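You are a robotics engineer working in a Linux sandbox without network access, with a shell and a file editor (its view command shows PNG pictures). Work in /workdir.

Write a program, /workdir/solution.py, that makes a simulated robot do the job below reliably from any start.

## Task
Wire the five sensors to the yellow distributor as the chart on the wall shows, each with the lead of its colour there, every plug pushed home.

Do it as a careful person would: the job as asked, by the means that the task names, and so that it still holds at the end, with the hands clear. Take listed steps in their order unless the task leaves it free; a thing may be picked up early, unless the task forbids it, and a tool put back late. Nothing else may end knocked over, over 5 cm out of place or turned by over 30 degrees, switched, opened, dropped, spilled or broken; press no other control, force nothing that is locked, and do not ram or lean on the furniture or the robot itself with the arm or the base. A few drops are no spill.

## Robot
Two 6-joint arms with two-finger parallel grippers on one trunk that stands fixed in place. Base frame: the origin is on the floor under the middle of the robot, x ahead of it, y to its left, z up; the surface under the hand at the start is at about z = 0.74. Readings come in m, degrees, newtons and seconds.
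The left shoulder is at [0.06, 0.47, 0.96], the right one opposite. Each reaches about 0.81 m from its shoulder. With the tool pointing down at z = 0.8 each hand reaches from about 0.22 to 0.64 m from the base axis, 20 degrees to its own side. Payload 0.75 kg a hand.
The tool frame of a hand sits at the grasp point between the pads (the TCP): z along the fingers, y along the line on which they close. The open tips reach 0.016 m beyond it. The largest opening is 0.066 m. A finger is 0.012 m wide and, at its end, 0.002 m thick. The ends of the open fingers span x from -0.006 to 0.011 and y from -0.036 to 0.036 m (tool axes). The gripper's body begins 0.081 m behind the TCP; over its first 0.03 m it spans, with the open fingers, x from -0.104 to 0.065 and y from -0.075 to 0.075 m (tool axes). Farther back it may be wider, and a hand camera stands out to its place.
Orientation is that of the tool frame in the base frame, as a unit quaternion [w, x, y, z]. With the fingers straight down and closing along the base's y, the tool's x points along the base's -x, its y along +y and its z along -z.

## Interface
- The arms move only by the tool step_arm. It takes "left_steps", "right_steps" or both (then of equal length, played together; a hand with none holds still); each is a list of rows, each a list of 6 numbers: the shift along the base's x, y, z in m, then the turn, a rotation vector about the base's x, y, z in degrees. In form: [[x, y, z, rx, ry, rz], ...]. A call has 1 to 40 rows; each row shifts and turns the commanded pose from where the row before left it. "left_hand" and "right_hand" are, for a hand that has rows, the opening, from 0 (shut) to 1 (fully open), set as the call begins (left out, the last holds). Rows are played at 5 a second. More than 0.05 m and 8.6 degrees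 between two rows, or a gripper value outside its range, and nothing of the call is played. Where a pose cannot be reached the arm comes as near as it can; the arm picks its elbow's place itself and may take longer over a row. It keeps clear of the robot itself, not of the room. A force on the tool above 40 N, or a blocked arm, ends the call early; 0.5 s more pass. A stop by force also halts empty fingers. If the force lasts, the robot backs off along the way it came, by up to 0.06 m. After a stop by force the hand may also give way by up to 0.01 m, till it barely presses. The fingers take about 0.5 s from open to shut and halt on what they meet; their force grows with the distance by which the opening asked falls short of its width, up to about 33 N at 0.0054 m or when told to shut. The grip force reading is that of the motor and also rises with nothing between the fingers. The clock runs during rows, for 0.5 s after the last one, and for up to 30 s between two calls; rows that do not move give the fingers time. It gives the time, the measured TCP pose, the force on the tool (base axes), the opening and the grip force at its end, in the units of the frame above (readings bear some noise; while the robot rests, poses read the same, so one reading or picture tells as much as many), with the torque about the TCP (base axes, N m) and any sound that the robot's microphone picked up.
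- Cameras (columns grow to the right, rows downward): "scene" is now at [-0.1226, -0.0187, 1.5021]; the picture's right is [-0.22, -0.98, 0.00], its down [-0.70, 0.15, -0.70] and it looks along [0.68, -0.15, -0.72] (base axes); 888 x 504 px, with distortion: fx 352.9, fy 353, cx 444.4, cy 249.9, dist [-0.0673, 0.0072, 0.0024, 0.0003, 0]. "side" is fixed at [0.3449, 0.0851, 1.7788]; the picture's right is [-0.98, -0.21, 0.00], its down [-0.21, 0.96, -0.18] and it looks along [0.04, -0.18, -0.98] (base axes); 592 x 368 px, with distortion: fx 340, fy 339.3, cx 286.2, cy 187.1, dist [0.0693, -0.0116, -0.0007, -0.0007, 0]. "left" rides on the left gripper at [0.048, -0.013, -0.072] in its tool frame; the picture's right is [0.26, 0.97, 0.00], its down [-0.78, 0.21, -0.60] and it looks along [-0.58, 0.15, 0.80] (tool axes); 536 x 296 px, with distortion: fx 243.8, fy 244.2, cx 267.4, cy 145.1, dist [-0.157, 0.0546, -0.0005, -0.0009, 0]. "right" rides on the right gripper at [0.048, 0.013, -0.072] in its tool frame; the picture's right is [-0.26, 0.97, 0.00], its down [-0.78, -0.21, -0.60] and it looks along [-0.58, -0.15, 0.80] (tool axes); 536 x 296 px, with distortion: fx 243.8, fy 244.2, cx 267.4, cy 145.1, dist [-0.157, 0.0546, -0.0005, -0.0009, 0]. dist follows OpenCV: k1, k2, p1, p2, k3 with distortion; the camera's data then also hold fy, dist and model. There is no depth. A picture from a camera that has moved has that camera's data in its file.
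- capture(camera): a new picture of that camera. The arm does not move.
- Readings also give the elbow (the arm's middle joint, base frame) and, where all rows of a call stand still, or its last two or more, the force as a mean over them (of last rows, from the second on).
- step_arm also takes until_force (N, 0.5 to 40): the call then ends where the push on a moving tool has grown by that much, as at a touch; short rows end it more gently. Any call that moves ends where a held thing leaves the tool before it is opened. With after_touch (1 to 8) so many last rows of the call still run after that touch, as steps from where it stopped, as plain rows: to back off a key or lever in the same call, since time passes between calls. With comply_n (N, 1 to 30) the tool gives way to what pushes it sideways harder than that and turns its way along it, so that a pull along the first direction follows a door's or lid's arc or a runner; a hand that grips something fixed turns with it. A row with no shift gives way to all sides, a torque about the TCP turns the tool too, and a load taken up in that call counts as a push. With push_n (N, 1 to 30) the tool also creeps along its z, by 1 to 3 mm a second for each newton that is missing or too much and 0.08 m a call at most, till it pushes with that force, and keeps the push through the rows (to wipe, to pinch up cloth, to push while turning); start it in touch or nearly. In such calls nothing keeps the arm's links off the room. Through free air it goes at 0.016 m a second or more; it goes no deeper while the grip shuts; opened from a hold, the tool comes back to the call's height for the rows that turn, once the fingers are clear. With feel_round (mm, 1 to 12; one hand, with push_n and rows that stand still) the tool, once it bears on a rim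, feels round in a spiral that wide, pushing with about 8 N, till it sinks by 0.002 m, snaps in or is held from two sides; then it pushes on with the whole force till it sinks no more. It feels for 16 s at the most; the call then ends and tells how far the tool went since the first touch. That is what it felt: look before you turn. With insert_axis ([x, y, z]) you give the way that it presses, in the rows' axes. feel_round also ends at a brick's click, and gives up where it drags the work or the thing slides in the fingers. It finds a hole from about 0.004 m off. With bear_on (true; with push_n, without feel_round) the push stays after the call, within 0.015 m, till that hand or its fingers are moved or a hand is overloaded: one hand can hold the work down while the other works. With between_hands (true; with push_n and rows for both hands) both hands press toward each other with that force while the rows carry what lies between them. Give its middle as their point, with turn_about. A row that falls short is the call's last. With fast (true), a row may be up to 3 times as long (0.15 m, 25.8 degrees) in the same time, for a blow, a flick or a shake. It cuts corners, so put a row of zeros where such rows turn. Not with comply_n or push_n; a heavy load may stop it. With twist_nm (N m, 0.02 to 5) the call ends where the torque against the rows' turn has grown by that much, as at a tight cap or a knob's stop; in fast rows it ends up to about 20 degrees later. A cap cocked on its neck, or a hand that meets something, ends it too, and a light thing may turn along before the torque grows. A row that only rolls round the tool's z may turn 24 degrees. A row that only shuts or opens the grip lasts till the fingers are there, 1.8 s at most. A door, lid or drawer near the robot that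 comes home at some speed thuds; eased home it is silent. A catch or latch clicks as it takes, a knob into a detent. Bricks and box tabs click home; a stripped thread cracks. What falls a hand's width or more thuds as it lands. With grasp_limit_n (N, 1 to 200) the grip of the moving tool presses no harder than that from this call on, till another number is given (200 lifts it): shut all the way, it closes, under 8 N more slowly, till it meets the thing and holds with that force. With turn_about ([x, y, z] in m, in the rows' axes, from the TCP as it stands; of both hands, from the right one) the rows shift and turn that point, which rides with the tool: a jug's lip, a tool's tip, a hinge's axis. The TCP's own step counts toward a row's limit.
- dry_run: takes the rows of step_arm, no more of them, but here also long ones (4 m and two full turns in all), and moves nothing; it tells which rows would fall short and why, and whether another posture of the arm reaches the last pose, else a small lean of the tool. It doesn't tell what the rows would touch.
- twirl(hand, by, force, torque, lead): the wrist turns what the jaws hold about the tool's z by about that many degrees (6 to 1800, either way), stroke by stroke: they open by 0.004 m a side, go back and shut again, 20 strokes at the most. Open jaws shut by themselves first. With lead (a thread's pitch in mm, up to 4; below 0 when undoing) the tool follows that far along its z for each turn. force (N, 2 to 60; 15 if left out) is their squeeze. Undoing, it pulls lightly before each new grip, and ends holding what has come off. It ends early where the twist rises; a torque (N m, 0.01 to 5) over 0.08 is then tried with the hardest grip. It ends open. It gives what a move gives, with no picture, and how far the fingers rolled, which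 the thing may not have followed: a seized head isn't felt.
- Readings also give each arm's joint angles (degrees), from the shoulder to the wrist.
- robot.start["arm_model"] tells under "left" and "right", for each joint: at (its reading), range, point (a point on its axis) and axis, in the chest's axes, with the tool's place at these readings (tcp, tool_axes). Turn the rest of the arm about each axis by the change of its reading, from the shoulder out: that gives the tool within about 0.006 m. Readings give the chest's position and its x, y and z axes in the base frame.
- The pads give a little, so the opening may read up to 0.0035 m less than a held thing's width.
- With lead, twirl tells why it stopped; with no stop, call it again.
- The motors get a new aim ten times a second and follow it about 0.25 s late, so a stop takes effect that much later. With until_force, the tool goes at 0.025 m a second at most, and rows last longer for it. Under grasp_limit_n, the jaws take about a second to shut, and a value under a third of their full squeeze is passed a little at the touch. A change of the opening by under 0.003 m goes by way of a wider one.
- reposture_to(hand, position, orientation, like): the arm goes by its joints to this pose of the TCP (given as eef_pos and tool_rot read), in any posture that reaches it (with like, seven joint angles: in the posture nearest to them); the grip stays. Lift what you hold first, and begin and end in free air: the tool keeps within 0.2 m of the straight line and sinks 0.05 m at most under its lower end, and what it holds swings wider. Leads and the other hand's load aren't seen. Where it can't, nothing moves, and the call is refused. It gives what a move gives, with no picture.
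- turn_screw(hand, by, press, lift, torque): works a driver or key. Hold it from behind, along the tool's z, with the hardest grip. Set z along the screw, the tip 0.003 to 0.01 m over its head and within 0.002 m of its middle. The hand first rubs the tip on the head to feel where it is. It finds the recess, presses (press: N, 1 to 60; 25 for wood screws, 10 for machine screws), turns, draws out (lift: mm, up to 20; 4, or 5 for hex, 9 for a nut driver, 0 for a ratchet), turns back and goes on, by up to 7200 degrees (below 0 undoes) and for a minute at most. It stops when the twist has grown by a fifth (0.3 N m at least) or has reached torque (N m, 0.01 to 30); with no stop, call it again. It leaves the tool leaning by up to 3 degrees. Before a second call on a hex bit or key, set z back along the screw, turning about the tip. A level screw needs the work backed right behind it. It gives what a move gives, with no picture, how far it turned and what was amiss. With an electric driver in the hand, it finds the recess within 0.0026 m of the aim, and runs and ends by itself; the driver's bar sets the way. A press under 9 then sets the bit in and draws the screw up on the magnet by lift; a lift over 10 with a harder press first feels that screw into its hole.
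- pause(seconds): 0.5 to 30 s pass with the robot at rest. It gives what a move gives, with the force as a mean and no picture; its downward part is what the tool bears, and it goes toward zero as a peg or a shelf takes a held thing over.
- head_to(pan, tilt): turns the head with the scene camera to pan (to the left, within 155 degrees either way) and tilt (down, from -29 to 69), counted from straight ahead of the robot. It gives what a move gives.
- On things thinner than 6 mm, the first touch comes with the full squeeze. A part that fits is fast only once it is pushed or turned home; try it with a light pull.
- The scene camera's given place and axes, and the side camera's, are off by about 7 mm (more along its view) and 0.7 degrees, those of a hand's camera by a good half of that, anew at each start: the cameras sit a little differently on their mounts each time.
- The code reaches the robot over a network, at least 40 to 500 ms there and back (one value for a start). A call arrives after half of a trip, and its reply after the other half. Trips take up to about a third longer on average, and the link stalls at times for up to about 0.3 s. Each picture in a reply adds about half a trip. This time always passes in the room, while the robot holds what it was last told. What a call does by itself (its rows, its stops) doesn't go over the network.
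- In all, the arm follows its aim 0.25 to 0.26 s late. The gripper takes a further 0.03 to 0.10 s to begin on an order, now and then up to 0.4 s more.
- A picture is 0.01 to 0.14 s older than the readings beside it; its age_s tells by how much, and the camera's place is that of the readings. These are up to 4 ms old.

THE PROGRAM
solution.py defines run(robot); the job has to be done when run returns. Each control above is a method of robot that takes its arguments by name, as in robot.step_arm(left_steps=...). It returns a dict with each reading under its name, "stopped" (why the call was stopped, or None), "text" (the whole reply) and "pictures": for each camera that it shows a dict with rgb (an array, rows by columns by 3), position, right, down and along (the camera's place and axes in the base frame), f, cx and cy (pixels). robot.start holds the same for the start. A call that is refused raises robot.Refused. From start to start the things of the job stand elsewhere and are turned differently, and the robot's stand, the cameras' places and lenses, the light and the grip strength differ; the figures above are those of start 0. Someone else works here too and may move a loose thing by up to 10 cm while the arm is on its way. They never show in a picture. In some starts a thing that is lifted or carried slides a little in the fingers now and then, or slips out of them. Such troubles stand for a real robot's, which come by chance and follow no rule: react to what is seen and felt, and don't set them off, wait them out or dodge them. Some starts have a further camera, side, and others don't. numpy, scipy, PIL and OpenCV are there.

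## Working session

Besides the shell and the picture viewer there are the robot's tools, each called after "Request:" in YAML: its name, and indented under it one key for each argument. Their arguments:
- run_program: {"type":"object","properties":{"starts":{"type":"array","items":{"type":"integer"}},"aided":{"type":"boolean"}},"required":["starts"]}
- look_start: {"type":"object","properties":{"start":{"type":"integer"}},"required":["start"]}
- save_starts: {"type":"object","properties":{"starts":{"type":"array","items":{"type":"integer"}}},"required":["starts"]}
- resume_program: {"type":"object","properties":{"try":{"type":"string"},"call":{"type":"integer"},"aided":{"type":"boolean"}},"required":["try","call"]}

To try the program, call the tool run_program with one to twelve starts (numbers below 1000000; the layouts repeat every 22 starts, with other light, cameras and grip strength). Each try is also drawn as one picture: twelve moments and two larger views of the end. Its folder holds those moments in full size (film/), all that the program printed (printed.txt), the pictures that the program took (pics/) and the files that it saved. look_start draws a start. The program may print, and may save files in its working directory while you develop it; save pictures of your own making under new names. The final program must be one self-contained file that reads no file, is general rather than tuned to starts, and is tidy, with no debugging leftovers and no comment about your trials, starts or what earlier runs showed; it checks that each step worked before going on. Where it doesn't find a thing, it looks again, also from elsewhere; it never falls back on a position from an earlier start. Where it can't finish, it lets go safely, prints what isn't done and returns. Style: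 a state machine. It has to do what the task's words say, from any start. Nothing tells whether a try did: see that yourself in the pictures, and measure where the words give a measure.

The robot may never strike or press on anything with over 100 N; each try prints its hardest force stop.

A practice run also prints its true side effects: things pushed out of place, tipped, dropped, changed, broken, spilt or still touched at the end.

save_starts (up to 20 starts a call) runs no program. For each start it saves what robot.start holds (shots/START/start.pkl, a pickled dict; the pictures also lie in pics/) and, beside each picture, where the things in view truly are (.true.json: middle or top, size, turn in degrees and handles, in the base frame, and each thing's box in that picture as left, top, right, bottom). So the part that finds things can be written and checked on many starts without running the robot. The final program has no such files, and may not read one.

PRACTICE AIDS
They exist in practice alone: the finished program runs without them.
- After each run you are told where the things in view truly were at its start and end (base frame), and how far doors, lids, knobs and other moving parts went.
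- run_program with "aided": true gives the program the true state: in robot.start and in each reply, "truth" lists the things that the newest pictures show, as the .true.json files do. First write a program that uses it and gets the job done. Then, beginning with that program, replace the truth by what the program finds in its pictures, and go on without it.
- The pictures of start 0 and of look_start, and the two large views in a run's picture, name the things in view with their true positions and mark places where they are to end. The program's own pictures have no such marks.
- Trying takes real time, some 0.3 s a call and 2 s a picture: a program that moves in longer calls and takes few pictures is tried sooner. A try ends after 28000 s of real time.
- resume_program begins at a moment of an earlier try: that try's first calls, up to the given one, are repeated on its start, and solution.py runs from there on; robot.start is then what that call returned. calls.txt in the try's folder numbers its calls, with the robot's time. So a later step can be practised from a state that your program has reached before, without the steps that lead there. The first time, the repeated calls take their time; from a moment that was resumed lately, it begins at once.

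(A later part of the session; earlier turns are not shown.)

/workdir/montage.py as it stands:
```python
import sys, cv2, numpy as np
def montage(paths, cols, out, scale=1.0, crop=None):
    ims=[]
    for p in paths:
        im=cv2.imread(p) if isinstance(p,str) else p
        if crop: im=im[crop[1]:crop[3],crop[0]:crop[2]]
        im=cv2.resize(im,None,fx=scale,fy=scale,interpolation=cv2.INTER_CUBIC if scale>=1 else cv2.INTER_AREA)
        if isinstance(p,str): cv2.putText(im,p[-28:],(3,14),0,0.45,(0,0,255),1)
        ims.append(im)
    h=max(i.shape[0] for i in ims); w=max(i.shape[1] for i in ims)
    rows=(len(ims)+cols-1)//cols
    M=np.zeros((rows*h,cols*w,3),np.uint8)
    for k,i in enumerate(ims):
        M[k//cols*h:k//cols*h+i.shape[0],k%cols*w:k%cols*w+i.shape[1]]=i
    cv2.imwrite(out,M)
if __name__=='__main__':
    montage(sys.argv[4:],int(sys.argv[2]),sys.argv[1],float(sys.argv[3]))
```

View /workdir/tmp/a.png

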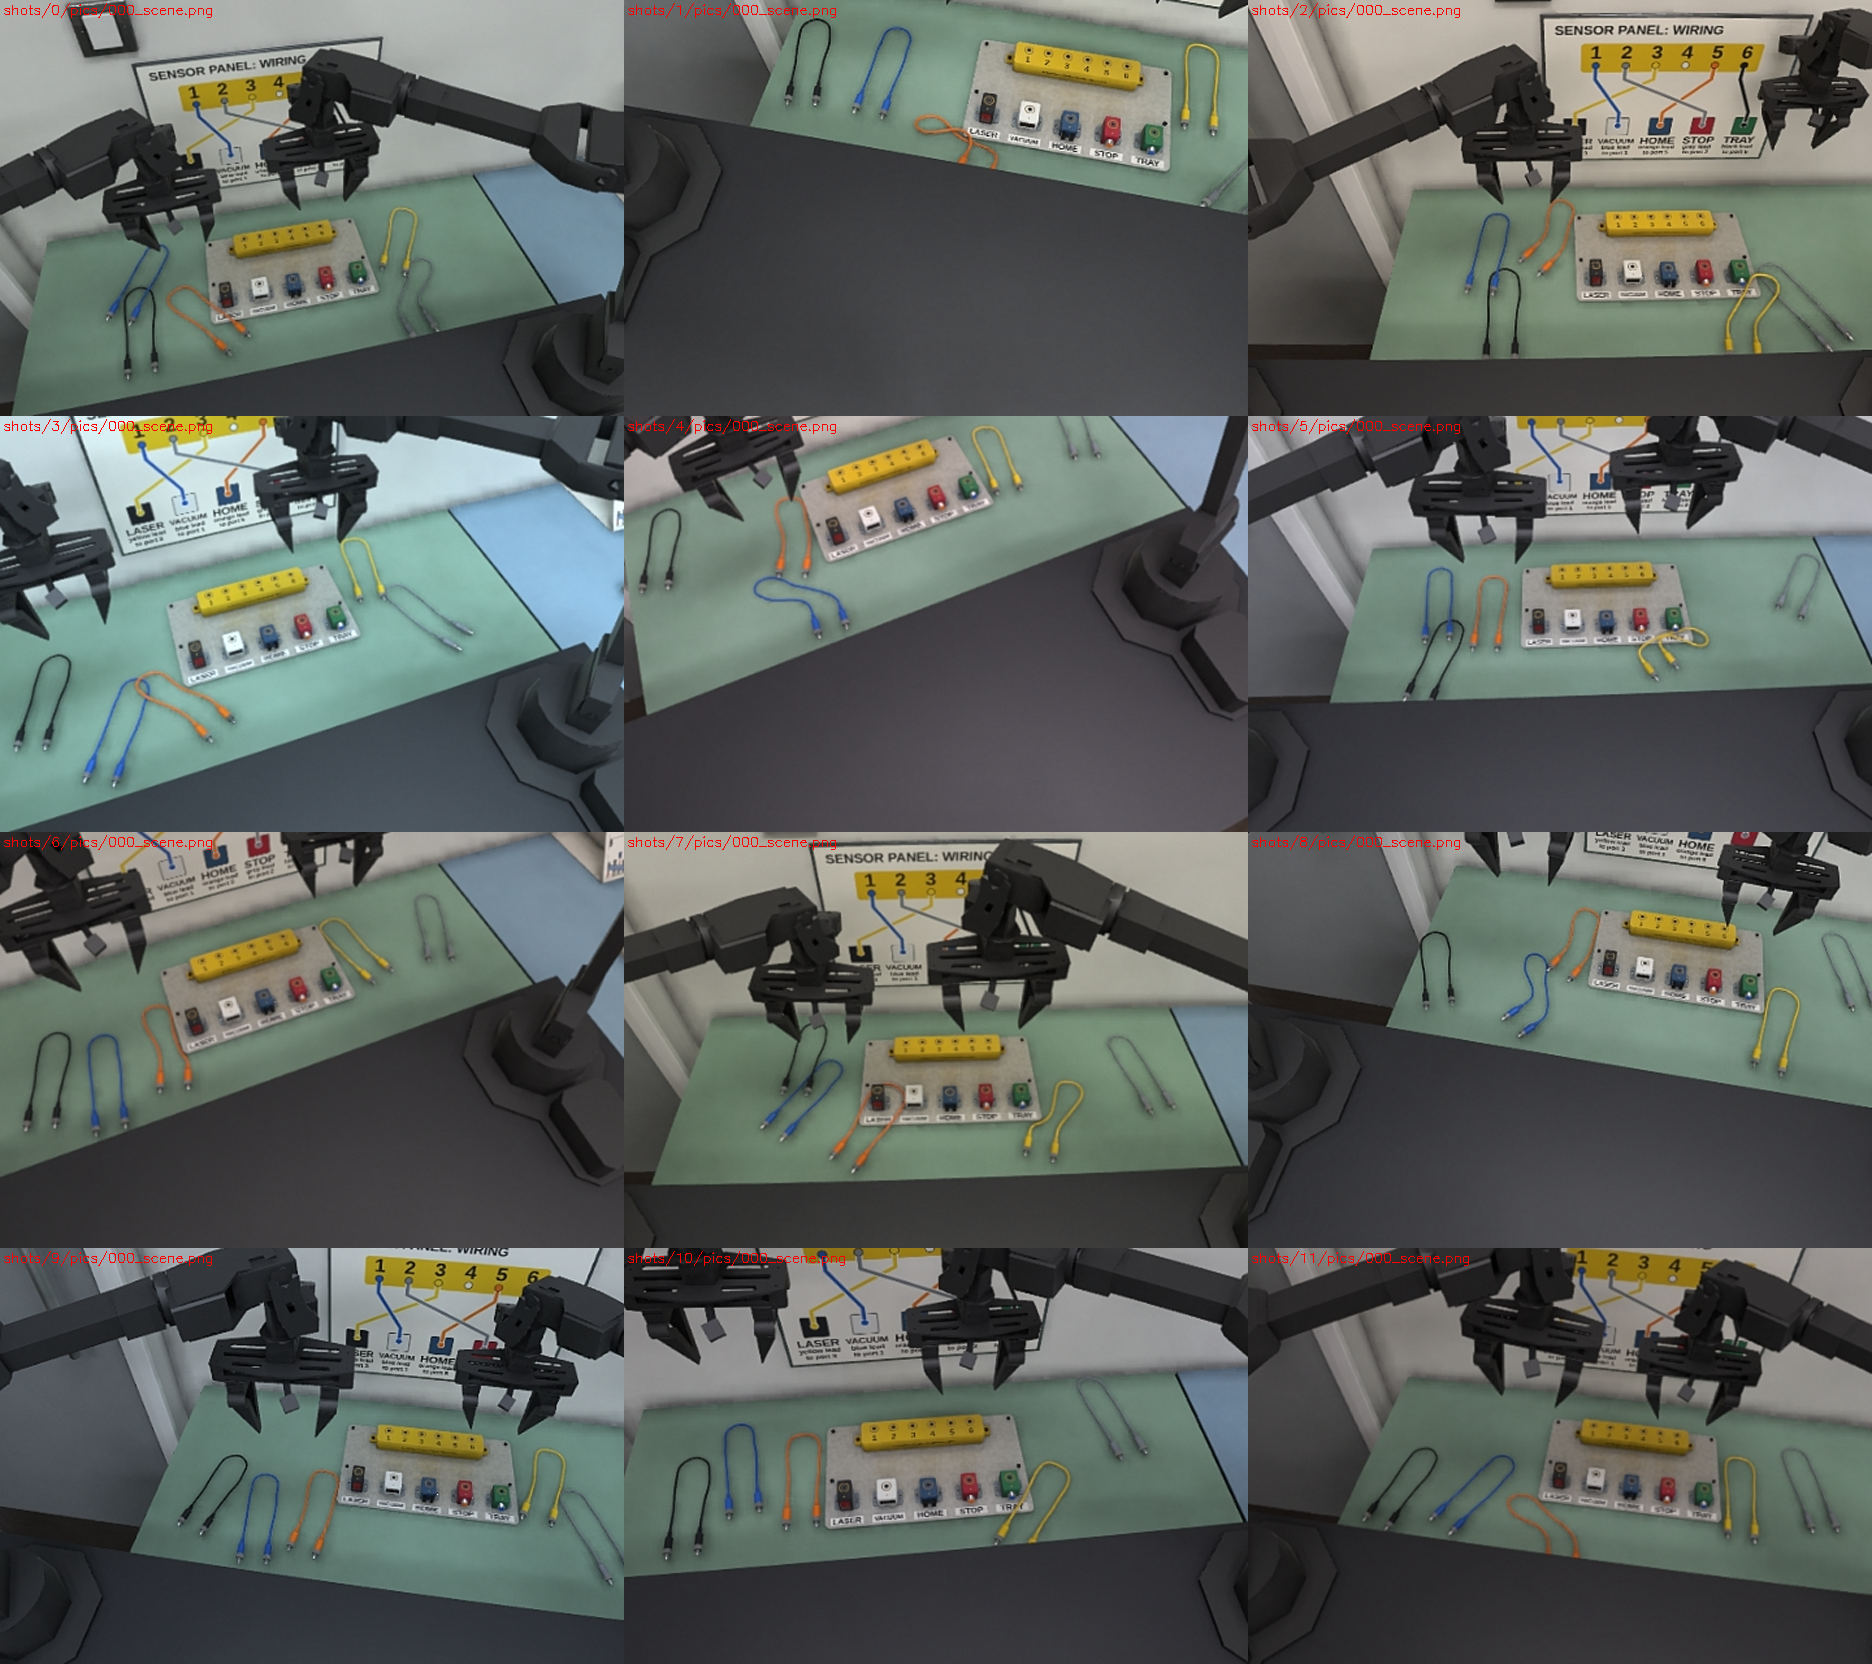

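View /workdir/tmp/b.png

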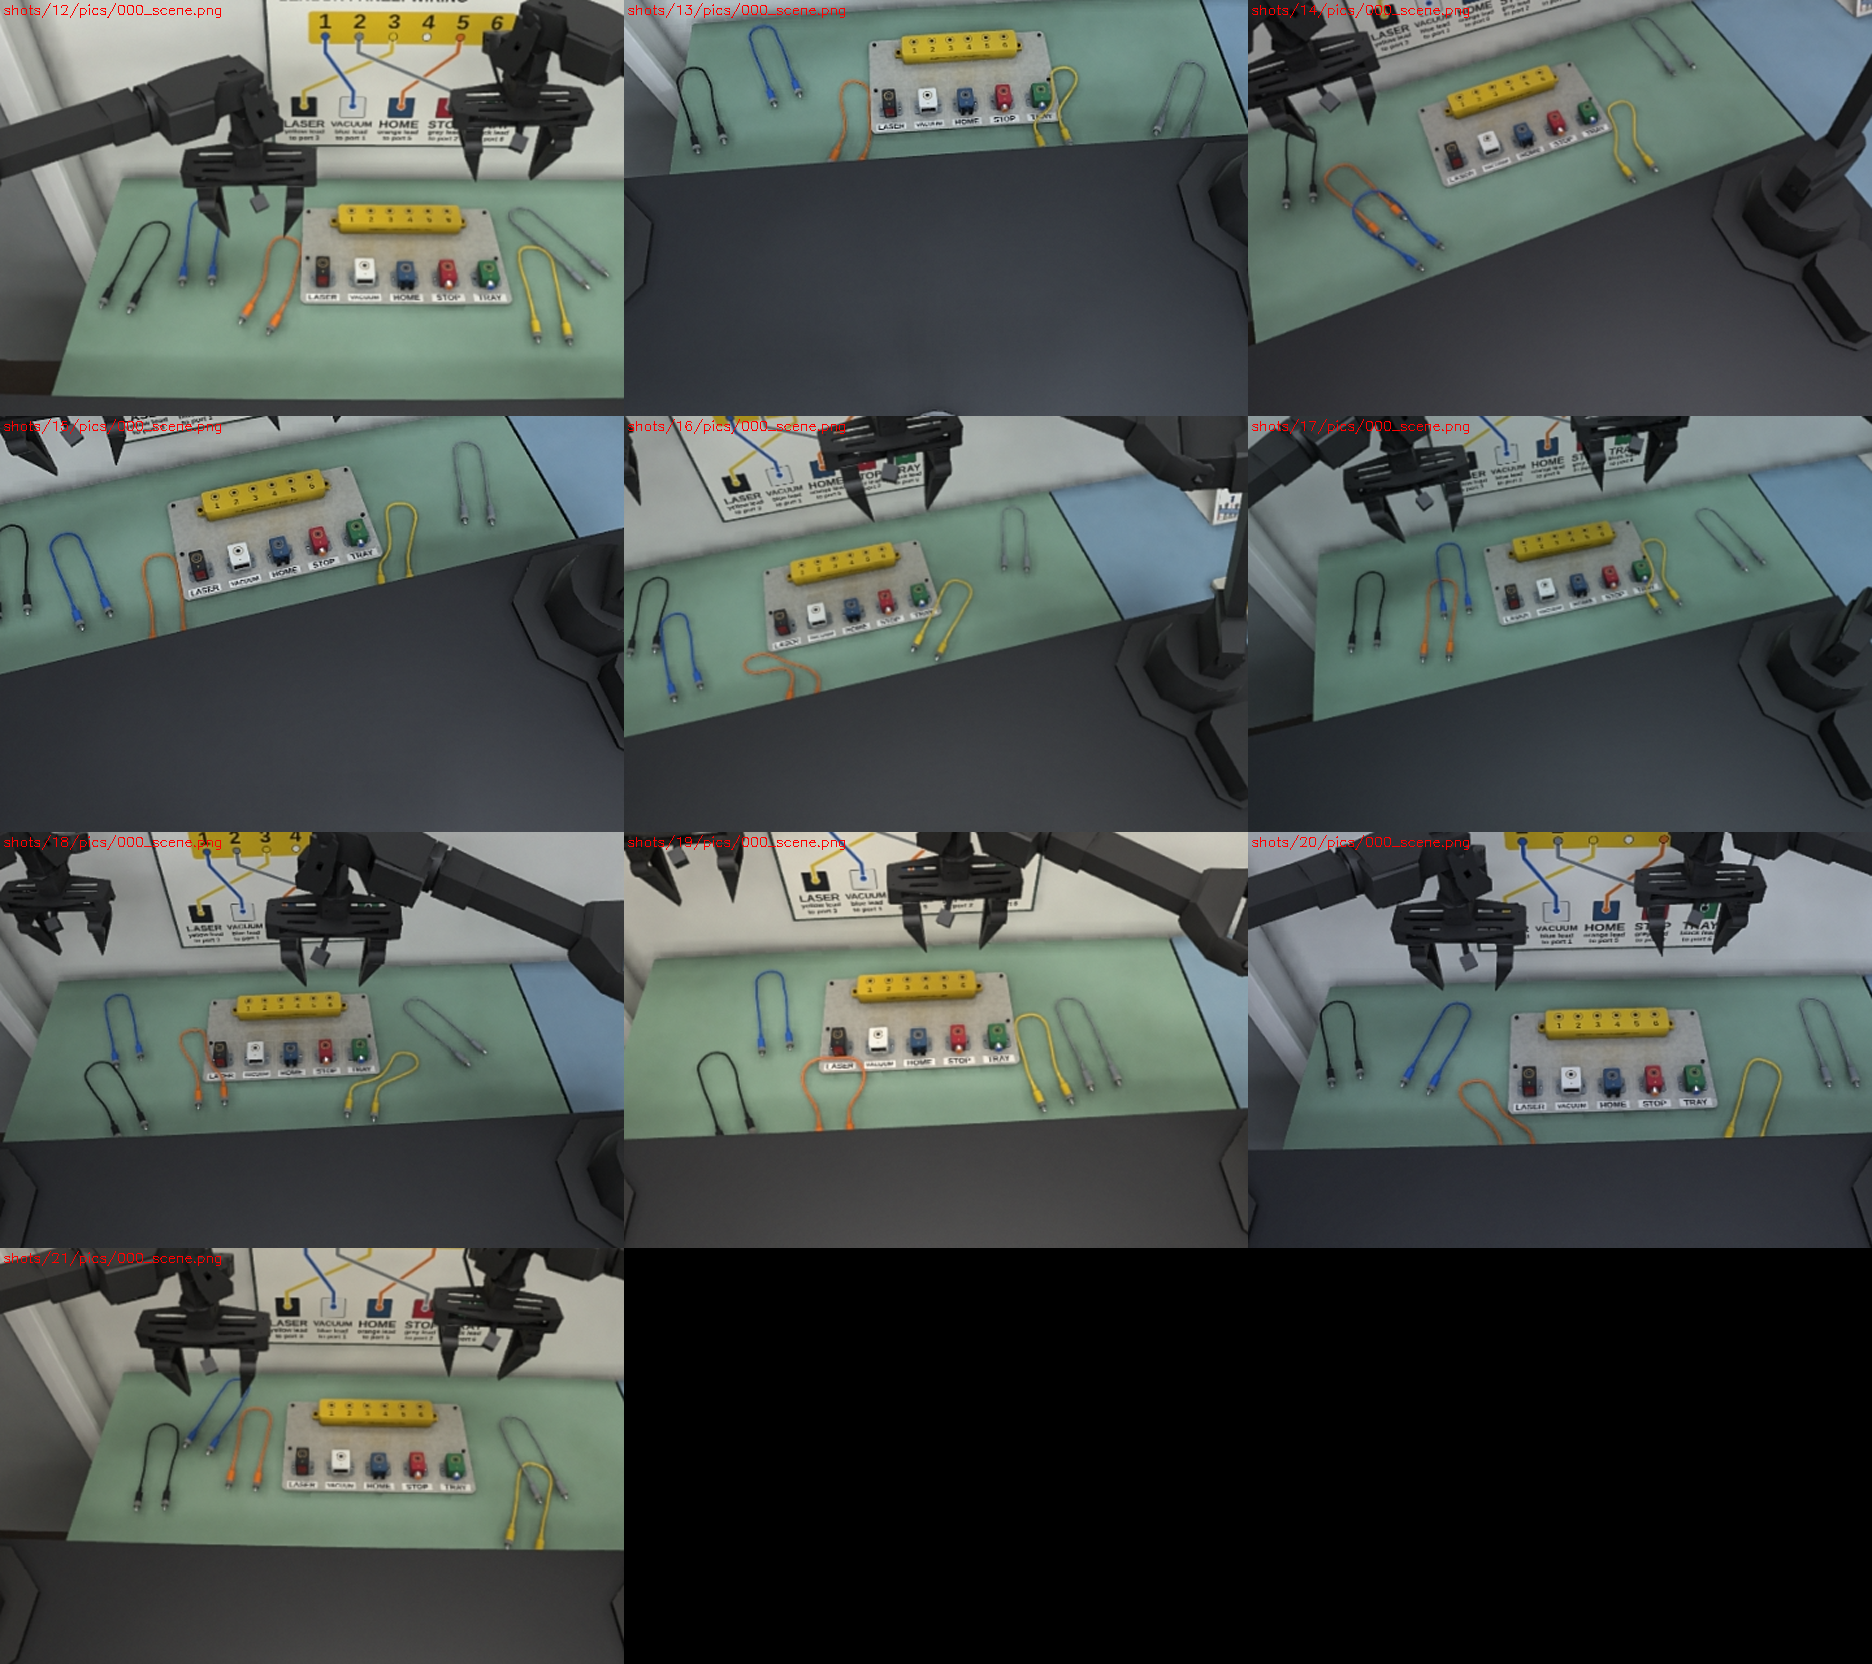

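```bash
cd /workdir; python3 -c "
import json,pickle,glob
for i in range(22):
    d=pickle.load(open(f'shots/{i}/start.pkl','rb'))
    T={}
    for f in glob.glob(f'shots/{i}/pics/*.true.json'):
        for t in json.load(open(f))['things']:
            if 'plug' in t['name']: T[(t['name'],tuple(t['centre']))]=t
            elif 'lead' not in t['name']: print(t)
    print(i,list(d['pictures']),d['chest position'],d['head pan, tilt'],d['pictures']['scene']['position'],d['pictures']['scene']['f'],d['pictures']['left']['f'],d['pictures']['left']['rgb'].shape, d['arm_model']['left']['point'][1])
    print('   ',' '.join(f\"{k[0][:3]}({k[1][0]:.2f},{k[1][1]:.2f},{k[1][2]:.3f};{t['yaw']:.0f},{t['tilt']})\" for k,t in sorted(T.items())))
"
```

```text
0 ['scene', 'right', 'left', 'side'] [-0.0, -0.0, 0.9599] [-12.5, 45.7] [-0.1226 -0.0187  1.5021] 352.9 243.8 (296, 536, 3) [0.06, 0.47, 0.0]
    bla(0.27,0.22,0.746;-86,90) bla(0.27,0.17,0.746;-86,90) blu(0.37,0.21,0.746;-114,88) blu(0.39,0.25,0.746;-115,90) gre(0.23,-0.28,0.746;-79,90) gre(0.24,-0.32,0.746;-79,90) ora(0.27,0.06,0.746;-55,90) ora(0.30,0.02,0.746;-54,89) yel(0.36,-0.32,0.746;-119,90) yel(0.39,-0.28,0.746;-119,90)
1 ['scene', 'right', 'left', 'side'] [-0.0, 0.0001, 0.96] [11.8, 65.9] [-0.1454  0.0127  1.4756] 406.5 243.8 (296, 536, 3) [0.06, 0.47, 0.0]
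    bla(0.29,0.36,0.746;-81,90) bla(0.30,0.32,0.746;-81,90) blu(0.30,0.20,0.746;-93,90) blu(0.30,0.25,0.746;-93,90) gre(0.21,-0.35,0.746;-129,90) gre(0.24,-0.31,0.746;-129,90) ora(0.21,0.02,0.746;-106,90) ora(0.22,0.06,0.746;-106,90) yel(0.37,-0.32,0.746;-93,90) yel(0.37,-0.27,0.746;-93,90)
2 ['scene', 'right', 'left', 'side'] [0.0001, 0.0, 0.96] [-1.7, 47.4] [-0.1222 -0.0025  1.4996] 378.4 243.8 (296, 536, 3) [0.06, 0.47, 0.0]
    bla(0.23,0.12,0.746;-89,90) bla(0.23,0.07,0.746;-89,90) blu(0.35,0.12,0.746;-96,90) blu(0.36,0.16,0.746;-96,90) gre(0.23,-0.43,0.746;-63,90) gre(0.25,-0.47,0.746;-63,90) ora(0.39,0.03,0.746;-130,90) ora(0.42,0.06,0.746;-130,90) yel(0.22,-0.32,0.746;-99,90) yel(0.23,-0.27,0.746;-99,90)
3 ['scene', 'right', 'left', 'side'] [0.0001, 0.0001, 0.9601] [-20.7, 50.1] [-0.1301 -0.0291  1.4957] 396.0 243.8 (296, 536, 3) [0.06, 0.47, 0.0]
    bla(0.35,0.25,0.746;-106,90) bla(0.36,0.29,0.746;-106,90) blu(0.26,0.15,0.746;-116,90) blu(0.28,0.19,0.746;-116,90) gre(0.30,-0.44,0.746;-59,90) gre(0.32,-0.48,0.746;-59,90) ora(0.28,0.01,0.746;-64,90) ora(0.30,-0.03,0.746;-64,90) yel(0.46,-0.38,0.746;-100,90) yel(0.46,-0.33,0.746;-100,90)
4 ['scene', 'right', 'left', 'side'] [0.0002, -0.0001, 0.9599] [-23.9, 63.4] [-0.1464 -0.0268  1.4784] 381.9 243.8 (296, 536, 3) [0.06, 0.47, 0.0]
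    bla(0.45,0.23,0.746;-105,90) bla(0.47,0.28,0.746;-105,90) blu(0.26,-0.02,0.746;-92,90) blu(0.26,0.02,0.746;-93,90) gre(0.41,-0.60,0.746;-106,90) gre(0.43,-0.55,0.746;-106,90) ora(0.38,0.01,0.746;-113,90) ora(0.40,0.05,0.746;-113,91) yel(0.40,-0.41,0.746;-101,90) yel(0.41,-0.37,0.746;-101,90)
5 ['scene', 'right', 'left', 'side'] [-0.0002, 0.0001, 0.96] [-2.6, 54.4] [-0.1296 -0.0035  1.4897] 360.4 243.8 (296, 536, 3) [0.06, 0.47, 0.0]
    bla(0.23,0.22,0.746;-106,90) bla(0.24,0.27,0.746;-106,90) blu(0.36,0.26,0.746;-85,90) blu(0.36,0.21,0.746;-85,90) gre(0.38,-0.48,0.746;-124,90) gre(0.41,-0.45,0.746;-124,90) ora(0.34,0.12,0.746;-93,90) ora(0.34,0.16,0.746;-93,90) yel(0.26,-0.16,0.746;-62,90) yel(0.28,-0.20,0.746;-62,90)
6 ['scene', 'right', 'left', 'side'] [-0.0001, 0.0001, 0.9599] [-23.1, 58.0] [-0.1396 -0.0288  1.4851] 385.9 243.8 (296, 536, 3) [0.06, 0.47, 0.0]
    bla(0.29,0.24,0.746;-105,90) bla(0.30,0.29,0.746;-105,90) blu(0.25,0.14,0.746;-95,90) blu(0.25,0.18,0.746;-95,90) gre(0.35,-0.52,0.746;-111,90) gre(0.36,-0.47,0.746;-111,90) ora(0.28,0.03,0.746;-104,90) ora(0.29,0.07,0.746;-104,90) yel(0.35,-0.34,0.746;-73,90) yel(0.37,-0.38,0.746;-73,90)
7 ['scene', 'right', 'left', 'side'] [0.0001, -0.0, 0.9599] [-2.1, 47.8] [-0.1226 -0.0031  1.4991] 376.1 243.8 (296, 536, 3) [0.06, 0.47, 0.0]
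    bla(0.41,0.22,0.746;-95,90) bla(0.41,0.27,0.746;-95,90) blu(0.31,0.24,0.746;-122,90) blu(0.34,0.28,0.746;-122,90) gre(0.35,-0.40,0.746;-78,90) gre(0.35,-0.44,0.746;-78,90) ora(0.25,0.12,0.746;-122,90) ora(0.28,0.15,0.746;-122,90) yel(0.26,-0.21,0.746;-108,90) yel(0.27,-0.17,0.746;-108,90)
8 ['scene', 'right', 'left', 'side'] [0.0, -0.0, 0.9601] [10.3, 60.1] [-0.1376  0.0125  1.4824] 371.0 243.8 (296, 536, 3) [0.06, 0.47, 0.0]
    bla(0.29,0.35,0.746;-68,90) bla(0.30,0.31,0.746;-68,90) blu(0.26,0.16,0.746;-129,90) blu(0.29,0.19,0.746;-129,90) gre(0.43,-0.41,0.746;-77,90) gre(0.44,-0.46,0.746;-77,90) ora(0.39,0.10,0.746;-113,90) ora(0.41,0.14,0.746;-113,90) yel(0.27,-0.28,0.746;-102,90) yel(0.28,-0.23,0.746;-102,90)
9 ['scene', 'right', 'left', 'side'] [-0.0, 0.0002, 0.96] [8.8, 50.3] [-0.126   0.0125  1.4954] 382.0 243.8 (296, 536, 3) [0.06, 0.47, 0.0]
    bla(0.29,0.29,0.746;-104,90) bla(0.30,0.34,0.746;-104,90) blu(0.25,0.22,0.746;-85,90) blu(0.26,0.17,0.746;-85,90) gre(0.30,-0.38,0.746;-70,90) gre(0.31,-0.43,0.746;-70,90) ora(0.28,0.09,0.746;-101,90) ora(0.29,0.14,0.746;-101,90) yel(0.40,-0.31,0.746;-107,90) yel(0.40,-0.26,0.746;-112,90)
10 ['scene', 'right', 'left', 'side'] [0.0, 0.0001, 0.96] [-5.8, 54.3] [-0.1299 -0.0079  1.4898] 421.8 243.8 (296, 536, 3) [0.06, 0.47, 0.0]
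    bla(0.26,0.36,0.746;-87,90) bla(0.27,0.31,0.746;-87,90) blu(0.32,0.27,0.746;-81,90) blu(0.33,0.23,0.746;-81,90) gre(0.37,-0.36,0.746;-80,90) gre(0.38,-0.41,0.746;-80,90) ora(0.30,0.18,0.746;-89,90) ora(0.30,0.14,0.746;-89,90) yel(0.21,-0.18,0.746;-126,90) yel(0.24,-0.14,0.746;-126,90)
11 ['scene', 'right', 'left', 'side'] [0.0, -0.0001, 0.96] [7.7, 51.6] [-0.1272  0.0108  1.4935] 380.1 243.8 (296, 536, 3) [0.06, 0.47, 0.0]
    bla(0.24,0.36,0.746;-104,90) bla(0.25,0.41,0.746;-104,90) blu(0.25,0.25,0.746;-118,90) blu(0.27,0.29,0.746;-118,90) gre(0.34,-0.36,0.746;-80,90) gre(0.35,-0.40,0.746;-80,90) ora(0.21,0.08,0.746;-82,90) ora(0.21,0.04,0.746;-82,90) yel(0.31,-0.26,0.746;-94,90) yel(0.31,-0.21,0.746;-94,90)
12 ['scene', 'right', 'left', 'side'] [0.0001, 0.0003, 0.96] [-0.5, 46.3] [-1.2110e-01 -7.0000e-04  1.5014e+00] 453.2 243.8 (296, 536, 3) [0.06, 0.47, 0.0]
    bla(0.37,0.28,0.746;-101,90) bla(0.38,0.32,0.746;-101,90) blu(0.42,0.21,0.746;-87,90) blu(0.42,0.16,0.746;-87,90) gre(0.41,-0.42,0.746;-60,88) gre(0.44,-0.45,0.746;-58,90) ora(0.34,0.06,0.746;-113,90) ora(0.35,0.10,0.746;-113,90) yel(0.32,-0.37,0.746;-94,90) yel(0.33,-0.33,0.746;-95,90)
13 ['scene', 'right', 'left', 'side'] [-0.0, 0.0001, 0.9599] [-4.5, 67.5] [-0.1466 -0.0048  1.4738] 386.4 243.8 (296, 536, 3) [0.06, 0.47, 0.0]
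    bla(0.28,0.37,0.746;-70,90) bla(0.29,0.33,0.746;-70,90) blu(0.36,0.24,0.746;-70,90) blu(0.37,0.20,0.746;-70,90) gre(0.23,-0.46,0.746;-122,90) gre(0.25,-0.42,0.746;-122,90) ora(0.21,0.09,0.746;-114,90) ora(0.23,0.14,0.746;-114,90) yel(0.23,-0.21,0.746;-78,90) yel(0.24,-0.25,0.746;-78,90)
14 ['scene', 'right', 'left', 'side'] [0.0, -0.0001, 0.9598] [-23.4, 58.0] [-0.1399 -0.0291  1.485 ] 391.3 243.8 (296, 536, 3) [0.06, 0.47, 0.0]
    bla(0.46,0.18,0.746;-98,90) bla(0.46,0.23,0.746;-98,90) blu(0.26,0.06,0.746;-59,90) blu(0.28,0.02,0.746;-59,90) gre(0.47,-0.52,0.746;-88,90) gre(0.47,-0.57,0.746;-88,90) ora(0.34,0.10,0.746;-66,90) ora(0.36,0.06,0.746;-66,90) yel(0.27,-0.33,0.746;-84,90) yel(0.28,-0.38,0.746;-84,90)
15 ['scene', 'right', 'left', 'side'] [0.0001, -0.0001, 0.96] [-14.6, 63.9] [-0.1435 -0.0165  1.4778] 418.4 243.8 (296, 536, 3) [0.06, 0.47, 0.0]
    bla(0.33,0.36,0.746;-88,90) bla(0.33,0.31,0.746;-88,90) blu(0.28,0.23,0.746;-76,90) blu(0.29,0.19,0.746;-76,90) gre(0.30,-0.45,0.746;-107,90) gre(0.32,-0.41,0.746;-107,90) ora(0.20,0.08,0.746;-96,90) ora(0.21,0.13,0.746;-96,90) yel(0.21,-0.28,0.746;-103,90) yel(0.22,-0.23,0.746;-103,90)
16 ['scene', 'right', 'left', 'side'] [-0.0001, -0.0, 0.96] [-15.0, 56.4] [-0.1344 -0.0194  1.487 ] 356.0 243.8 (296, 536, 3) [0.06, 0.47, 0.0]
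    bla(0.40,0.37,0.746;-93,90) bla(0.40,0.42,0.746;-93,90) blu(0.29,0.34,0.746;-75,90) blu(0.30,0.29,0.746;-75,90) gre(0.40,-0.35,0.746;-109,90) gre(0.41,-0.31,0.746;-109,90) ora(0.21,0.10,0.746;-105,90) ora(0.22,0.14,0.746;-105,90) yel(0.25,-0.13,0.746;-128,90) yel(0.28,-0.09,0.746;-128,90)
17 ['scene', 'right', 'left', 'side'] [-0.0, 0.0001, 0.96] [-15.0, 57.1] [-0.1352 -0.0193  1.4861] 350.2 243.8 (296, 536, 3) [0.06, 0.47, 0.0]
    bla(0.35,0.19,0.746;-96,90) bla(0.36,0.24,0.746;-96,90) blu(0.38,0.02,0.746;-92,90) blu(0.38,0.07,0.746;-92,88) gre(0.34,-0.53,0.746;-78,90) gre(0.35,-0.57,0.746;-78,90) ora(0.29,0.07,0.746;-101,90) ora(0.30,0.11,0.746;-101,90) yel(0.29,-0.32,0.746;-81,89) yel(0.30,-0.36,0.746;-81,90)
18 ['scene', 'right', 'left', 'side'] [-0.0, -0.0001, 0.96] [-3.3, 53.4] [-0.1285 -0.0045  1.4912] 368.5 243.8 (296, 536, 3) [0.06, 0.47, 0.0]
    bla(0.23,0.31,0.746;-62,90) bla(0.25,0.27,0.746;-62,90) blu(0.38,0.34,0.746;-71,90) blu(0.39,0.30,0.746;-71,90) gre(0.34,-0.31,0.746;-56,90) gre(0.37,-0.35,0.746;-56,90) ora(0.29,0.18,0.746;-84,90) ora(0.29,0.13,0.746;-83,89) yel(0.25,-0.13,0.746;-103,90) yel(0.26,-0.09,0.746;-103,90)
19 ['scene', 'right', 'left', 'side'] [0.0001, -0.0002, 0.96] [-2.9, 54.9] [-0.1302 -0.004   1.4891] 422.9 243.8 (296, 536, 3) [0.06, 0.47, 0.0]
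    bla(0.21,0.31,0.746;-65,90) bla(0.23,0.27,0.746;-65,90) blu(0.38,0.27,0.746;-78,90) blu(0.39,0.23,0.746;-78,90) gre(0.29,-0.25,0.746;-81,90) gre(0.29,-0.30,0.746;-81,90) ora(0.21,0.16,0.746;-84,90) ora(0.21,0.12,0.746;-84,90) yel(0.25,-0.17,0.746;-77,90) yel(0.27,-0.22,0.746;-77,90)
20 ['scene', 'right', 'left', 'side'] [-0.0002, -0.0, 0.9602] [-1.6, 52.6] [-0.1276 -0.0022  1.4922] 428.9 243.8 (296, 536, 3) [0.06, 0.47, 0.0]
    bla(0.35,0.36,0.746;-71,90) bla(0.36,0.32,0.746;-71,90) blu(0.33,0.19,0.746;-109,90) blu(0.34,0.23,0.746;-109,90) gre(0.32,-0.48,0.746;-91,90) gre(0.32,-0.44,0.746;-91,90) ora(0.19,0.07,0.746;-77,90) ora(0.20,0.03,0.746;-77,90) yel(0.20,-0.30,0.746;-118,90) yel(0.22,-0.26,0.746;-118,90)
21 ['scene', 'right', 'left', 'side'] [-0.0, 0.0001, 0.9599] [1.7, 52.7] [-0.1276  0.0024  1.4921] 395.0 243.8 (296, 536, 3) [0.06, 0.47, 0.0]
    bla(0.30,0.31,0.746;-86,90) bla(0.30,0.26,0.746;-86,90) blu(0.41,0.20,0.746;-110,90) blu(0.42,0.24,0.746;-110,90) gre(0.32,-0.35,0.746;-77,88) gre(0.33,-0.40,0.746;-79,90) ora(0.34,0.11,0.746;-94,90) ora(0.34,0.16,0.746;-94,90) yel(0.22,-0.33,0.746;-111,90) yel(0.24,-0.29,0.746;-111,90)
```

```bash
cd /workdir; cat > solution.py <<'E'
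import numpy as np, time, os, sys
from scipy.spatial.transform import Rotation as Rot
def quat(q): return Rot.from_quat([q[1],q[2],q[3],q[0]])
R0=Rot.from_matrix(np.diag([-1.,1,-1]))
def run(robot):
    print(os.getcwd(), os.listdir('.'), [m for m in dir(robot) if not m.startswith('_')])
    st=[robot.start]
    print(robot.start.get('truth'))
    def go(h,p,R,**kw):
        s=st[0]; p0=np.array(s[h+'_eef_pos']); Q=quat(s[h+'_tool_rot'])
        d=np.array(p)-p0; rv=np.degrees((R*Q.inv()).as_rotvec())
        n=int(max(np.linalg.norm(d)/0.03,np.linalg.norm(rv)/7))+1
        t=time.time()
        r=robot.step_arm(**{h+'_steps':[list(d/n)+list(rv/n)]*n},**kw)
        st[0]=r
        print('GO',h,p,n,'t',round(time.time()-t,2),list(r.get('pictures',{})),'err',np.round(np.array(r[h+'_eef_pos'])-p,4),np.round(np.degrees((quat(r[h+'_tool_rot'])*R.inv()).as_rotvec()),2))
        print(r['text'])
        return r
    go('left',[0.33,0.33,1.0],R0)
    go('right',[0.33,-0.40,1.0],R0)
    r=robot.head_to(pan=-5,tilt=45); print(r['text'],list(r.get('pictures',{})))
    r=robot.capture(camera='scene'); print(r['text'], list(r))
    go('right',[0.42,-0.12,0.88],Rot.from_euler('y',20,degrees=True)*R0)
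    robot.capture(camera='right')
    go('right',[0.42,-0.10,0.82],Rot.from_euler('y',0,degrees=True)*R0)
    robot.capture(camera='right')
    go('right',[0.40,-0.10,0.82],Rot.from_euler('y',-45,degrees=True)*R0)
    robot.capture(camera='right')
    go('left',[0.275,0.2,0.82],Rot.from_euler('y',30,degrees=True)*R0)
    robot.capture(camera='left')
    go('left',[0.272,0.22,0.775],Rot.from_euler('y',45,degrees=True)*R0,left_hand=0.4)
    robot.capture(camera='left')
    r=robot.capture(camera='scene')
    r=robot.capture(camera='side')
    print(r.get('truth'))
E
```

```text
(no output)
```

Request:
run_program:
  starts: [0]
  aided: true

```text
start 0: the program ran to its end; ended at 16 s after 16 calls; force stops 0; side effects: none; picture: runs/003_start0/film.png
truly, at the start (base frame, m): yellow lead middle [0.46, -0.347, 0.743]; yellow plug middle [0.387, -0.281, 0.746], turned -119.0 degrees; yellow plug middle [0.364, -0.321, 0.746], turned -119.0 degrees; blue lead middle [0.468, 0.192, 0.744]; blue plug middle [0.389, 0.253, 0.746], turned -115.0 degrees; blue plug middle [0.37, 0.211, 0.746], turned -114.0 degrees; orange lead middle [0.361, 0.098, 0.744]; orange plug middle [0.272, 0.056, 0.746], turned -55.0 degrees; orange plug middle [0.299, 0.018, 0.746], turned -54.0 degrees; grey lead middle [0.321, -0.325, 0.743]; grey plug middle [0.229, -0.279, 0.746], turned -79.0 degrees; grey plug middle [0.239, -0.324, 0.746], turned -79.0 degrees; black lead middle [0.368, 0.203, 0.743]; black plug middle [0.27, 0.22, 0.746], turned -86.0 degrees; black plug middle [0.273, 0.174, 0.746], turned -86.0 degrees
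truly, at the end (base frame, m): yellow lead middle [0.46, -0.347, 0.743]; yellow plug middle [0.387, -0.281, 0.746], turned -119.0 degrees; yellow plug middle [0.364, -0.321, 0.746], turned -119.0 degrees; blue lead middle [0.468, 0.192, 0.744]; orange lead middle [0.361, 0.098, 0.744]; orange plug middle [0.272, 0.056, 0.746], turned -55.0 degrees; orange plug middle [0.299, 0.018, 0.746], turned -54.0 degrees; grey lead middle [0.321, -0.325, 0.743]; grey plug middle [0.229, -0.279, 0.746], turned -79.0 degrees; grey plug middle [0.239, -0.324, 0.746], turned -79.0 degrees; black lead middle [0.368, 0.203, 0.743]; black plug middle [0.27, 0.22, 0.746], turned -86.0 degrees; black plug middle [0.273, 0.174, 0.746], turned -86.0 degrees
t_tool_rot: [0.39, -0.008, 0.921, 0.0]
right_contact_force: [2.0, 4.8, -2.1]
right_wrist_torque: [0.01, 0.06, 0.06]
right_width: 0.066
right_gripper_force: 0.1
right_joint angles: [61.5, 32.2, 0.0, 104.0, -69.8, 42.0, 114.7]
right_elbow: [0.16, -0.2846, 1.1821]
left joints allow a turn about the tool's z of: [190.0, -150.0]
chest position: [-0.0, -0.0, 0.9599]
chest axes: [[1.0, 0.0, 0.0], [0.0, 1.0, 0.0], [0.0, 0.0, 1.0]]
head pan, tilt: [-5.0, 44.9]
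[{'name': 'yellow lead', 'centre': [0.46, -0.347, 0.743], 'corners': [[0.383, -0.331, 0.746], [0.501, -0.39, 0.742], [0.521, -0.358, 0.742], [0.406, -0.291, 0.746]], 'top_z': 0.746}, {'name': 'yellow plug', 'centre': [0.387, -0.281, 0.746], 'size': [0.012, 0.012, 0.048], 'yaw': -119.0, 'tilt': 90, 'foot_top_z': [0.74, 0.752]}, {'name': 'yellow plug', 'centre': [0.364, -0.321, 0.746], 'size': [0.012, 0.012, 0.048], 'yaw': -119.0, 'tilt': 90, 'foot_top_z': [0.74, 0.752]}, {'name': 'blue lead', 'centre': [0.468, 0.192, 0.744], 'corners': [[0.39, 0.202, 0.747], [0.516, 0.152, 0.742], [0.532, 0.182, 0.742], [0.409, 0.244, 0.746]], 'top_z': 0.747}, {'name': 'orange lead', 'centre': [0.361, 0.098, 0.744], 'corners': [[0.29, 0.068, 0.746], [0.316, 0.031, 0.747], [0.414, 0.119, 0.742], [0.394, 0.151, 0.742]], 'top_z': 0.748}, {'name': 'orange plug', 'centre': [0.272, 0.056, 0.746], 'size': [0.012, 0.012, 0.048], 'yaw': -55.0, 'tilt': 90, 'foot_top_z': [0.74, 0.752]}, {'name': 'orange plug', 'centre': [0.299, 0.018, 0.746], 'size': [0.012, 0.012, 0.048], 'yaw': -54.0, 'tilt': 89, 'foot_top_z': [0.74, 0.753]}, {'name': 'grey lead', 'centre': [0.321, -0.325, 0.743], 'corners': [[0.26, -0.319, 0.746], [0.366, -0.374, 0.742], [0.379, -0.35, 0.742], [0.251, -0.274, 0.746]], 'top_z': 0.746}, {'name': 'grey plug', 'centre': [0.229, -0.279, 0.746], 'size': [0.012, 0.012, 0.048], 'yaw': -79.0, 'tilt': 90, 'foot_top_z': [0.74, 0.752]}, {'name': 'grey plug', 'centre': [0.239, -0.324, 0.746], 'size': [0.012, 0.012, 0.048], 'yaw': -79.0, 'tilt': 90, 'foot_top_z': [0.74, 0.752]}, {'name': 'black lead', 'centre': [0.368, 0.203, 0.743], 'corners': [[0.291, 0.222, 0.746], [0.294, 0.176, 0.746], [0.424, 0.19, 0.742], [0.423, 0.225, 0.742]], 'top_z': 0.746}, {'name': 'black plug', 'centre': [0.27, 0.22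, 0.746], 'size': [0.012, 0.012, 0.048], 'yaw': -86.0, 'tilt': 90, 'foot_top_z': [0.74, 0.752]}, {'name': 'black plug', 'centre': [0.273, 0.174, 0.746], 'size': [0.012, 0.012, 0.048], 'yaw': -86.0, 'tilt': 90, 'foot_top_z': [0.74, 0.752]}]
```

```bash
cd /workdir; ls -R runs/003_start0; cat runs/003_start0/calls.txt | cut -c1-200; head -c 5000 runs/003_start0/printed.txt | cut -c1-400 | grep -v "^\[{" ; grep GO runs/003_start0/printed.txt
```

```text
runs/003_start0:
calls.txt
film
film.png
pics
printed.txt
solution.py

runs/003_start0/film:
00_0s.png
01_0s.png
02_6s.png
03_6s.png
04_6s.png
05_6s.png
06_12s.png
07_12s.png
08_15s.png
09_15s.png
10_16s.png
11_16s.png

runs/003_start0/pics:
000_left.json
000_left.png
000_right.json
000_right.png
000_scene.json
000_scene.png
000_side.json
000_side.png
005_scene.json
005_scene.png
007_right.json
007_right.png
009_right.json
009_right.png
012_right.json
012_right.png
014_left.json
014_left.png
016_left.json
016_left.png
017_scene.json
017_scene.png
018_side.json
018_side.png
1 2.2 s step_arm
2 4.5 s step_arm
3 5.7 s head_to
4 5.7 s capture
5 8.5 s step_arm
6 8.6 s capture
7 9.8 s step_arm
8 9.8 s capture
9 11.8 s step_arm
10 11.9 s capture
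11 14.1 s step_arm
12 14.1 s capture
13 15.3 s step_arm
14 15.4 s capture
15 15.5 s capture
16 15.6 s capture
/workdir/runs/003_start0 ['.link', 'solution.py', 'printed.txt', 'pics'] ['Refused', 'start']
GO left [0.33, 0.33, 1.0] 8 t 1.34 [] err [ 0.0011 -0.0005  0.0047] [-0.34  0.11  0.  ]
clock: 2.2
left_eef_pos: [0.3311, 0.3295, 1.0047]
left_tool_rot: [-0.001, 0.0, 1.0, -0.003]
left_contact_force: [6.2, -4.4, 1.6]
left_wrist_torque: [-0.01, -0.12, 0.09]
left_width: 0.066
left_gripper_force: 0.1
left_joint angles: [27.1, -9.1, 0.0, 110.9, 0.4, 78.2, 27.0]
left_elbow: [0.0708, 0.4649, 1.2649]
right_eef_pos: [0.327, -0.1331, 1.0356]
right_tool_rot: [-0.008, -0.003, 1.0, -0.01]
right_contact_force: [-1.7, -2.6, -1.4]
right_wrist_torque: [0.09, -0.02, 0.0]
right_width: 0.066
right_gripper_force: 0.0
right_joint angles: [51.6, 15.0, 0.0, 74.8, 0.0, 91.7, 51.3]
right_elbow: [0.1464, -0.3636, 1.233]
left joints allow a turn about the tool's z of: [200.0, -140.0]
chest position: [-0.0, -0.0, 0.9599]
chest axes: [[1.0, 0.0, 0.0], [0.0, 1.0, 0.0], [0.0, 0.0, 1.0]]
head pan, tilt: [-12.5, 45.7]
GO right [0.33, -0.4, 1.0] 9 t 1.53 [] err [-0.0002 -0.0003  0.0032] [ 0.69  0.11 -0.11]
clock: 4.5
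left_eef_pos: [0.3302, 0.3298, 1.0047]
left_tool_rot: [-0.002, 0.0, 1.0, -0.004]
left_contact_force: [5.1, -3.7, 1.5]
left_wrist_torque: [0.01, -0.04, 0.08]
left_width: 0.066
left_gripper_force: 0.0
left_joint angles: [27.1, -9.2, 0.0, 111.0, 0.5, 78.2, 26.9]
left_elbow: [0.0708, 0.4649, 1.2649]
right_eef_pos: [0.3298, -0.4003, 1.0032]
right_tool_rot: [-0.001, 0.001, 1.0, 0.006]
right_contact_force: [6.4, 2.7, 1.8]
right_wrist_torque: [-0.04, 0.08, -0.07]
right_width: 0.066
right_gripper_force: 0.0
right_joint angles: [14.0, -14.0, 0.0, 116.1, 0.7, 77.9, 13.8]
right_elbow: [0.0462, -0.4737, 1.2639]
right joints allow a turn about the tool's z of: [160.0, -180.0]
chest position: [-0.0, -0.0, 0.9599]
chest axes: [[1.0, 0.0, 0.0], [0.0, 1.0, 0.0], [0.0, 0.0, 1.0]]
head pan, tilt: [-12.5, 45.7]
clock: 5.7
left_eef_pos: [0.33, 0.3299, 1.0046]
left_tool_rot: [-0.002, 0.0, 1.0, -0.004]
left_contact_force: [5.0, -4.4, 1.3]
left_wrist_torque: [0.03, -0.02, 0.07]
left_width: 0.066
left_gripper_force: 0.0
left_joint angles: [27.1, -9.2, 0.0, 111.0, 0.5, 78.2, 26.9]
left_elbow: [0.0708, 0.4649, 1.2649]
right_eef_pos: [0.3295, -0.4001, 1.003]
right_tool_rot: [-0.001, 0.001, 1.0, 0.007]
right_contact_force: [5.7, 2.1, 1.6]
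right_wrist_torque: [-0.1, 0.06, -0.02]
right_width: 0.066
right_gripper_force: 0.1
right_joint angles: [13.9, -14.1, 0.0, 116.2, 0.8, 77.8, 13.8]
right_elbow: [0.0431, -0.4739, 1.2649]
chest position: [-0.0, -0.0, 0.9599]
chest axes: [[1.0, 0.0, 0.0], [0.0, 1.0, 0.0], [0.0, 0.0, 1.0]]
head pan, tilt: [-5.0, 44.9] []
taken ['stopped', 'text', 'tak
GO left [0.33, 0.33, 1.0] 8 t 1.34 [] err [ 0.0011 -0.0005  0.0047] [-0.34  0.11  0.  ]
GO right [0.33, -0.4, 1.0] 9 t 1.53 [] err [-0.0002 -0.0003  0.0032] [ 0.69  0.11 -0.11]
GO right [0.42, -0.12, 0.88] 11 t 2.63 [] err [-0.0032 -0.0033 -0.0046] [-0.7  -0.19  0.01]
GO right [0.42, -0.1, 0.82] 3 t 1.08 [] err [ 0.0001  0.0011 -0.0094] [-0.23  1.15  0.34]
GO right [0.4, -0.1, 0.82] 7 t 1.62 [] err [ 0.0023 -0.001   0.0051] [-0.16 -0.54  0.68]
GO left [0.275, 0.2, 0.82] 8 t 1.86 [] err [-0.0019  0.0047  0.0022] [ 0.51 -0.68  0.58]
GO left [0.272, 0.22, 0.775] 3 t 1.09 [] err [-0.002  -0.0025  0.0007] [-0.15 -0.23 -0.06]
```

View /workdir/runs/003_start0/film.png

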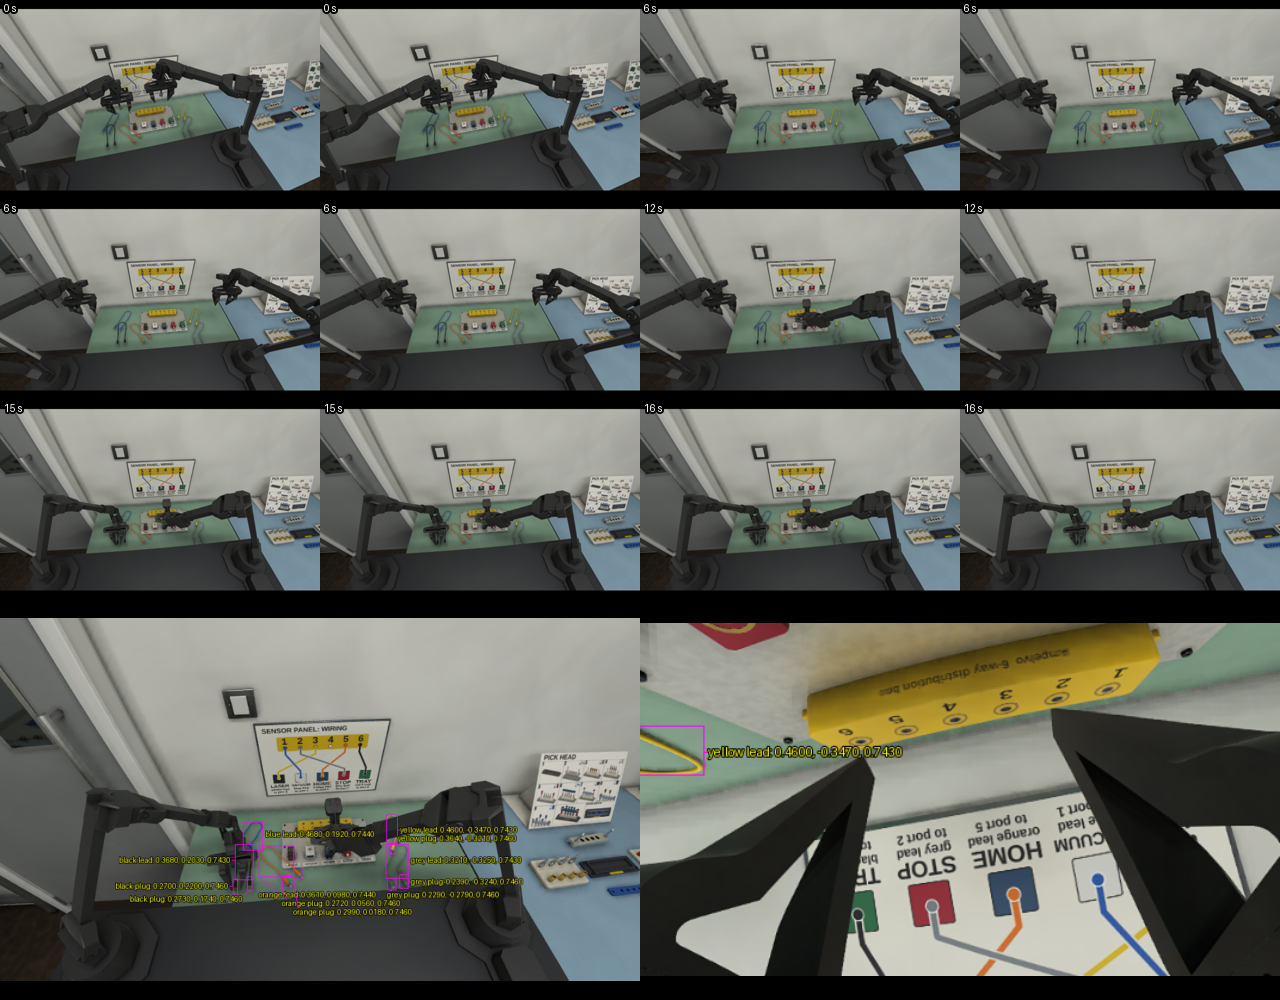

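```bash
cd /workdir; python3 montage.py tmp/a.png 2 1.8 runs/003_start0/pics/0{07_right,09_right,14_left,16_left}.png; python3 -c "
from montage import *
montage(['runs/003_start0/pics/005_scene.png'],1,'tmp/b.png',4,(270,130,620,410))"
```

```text
(no output)
```

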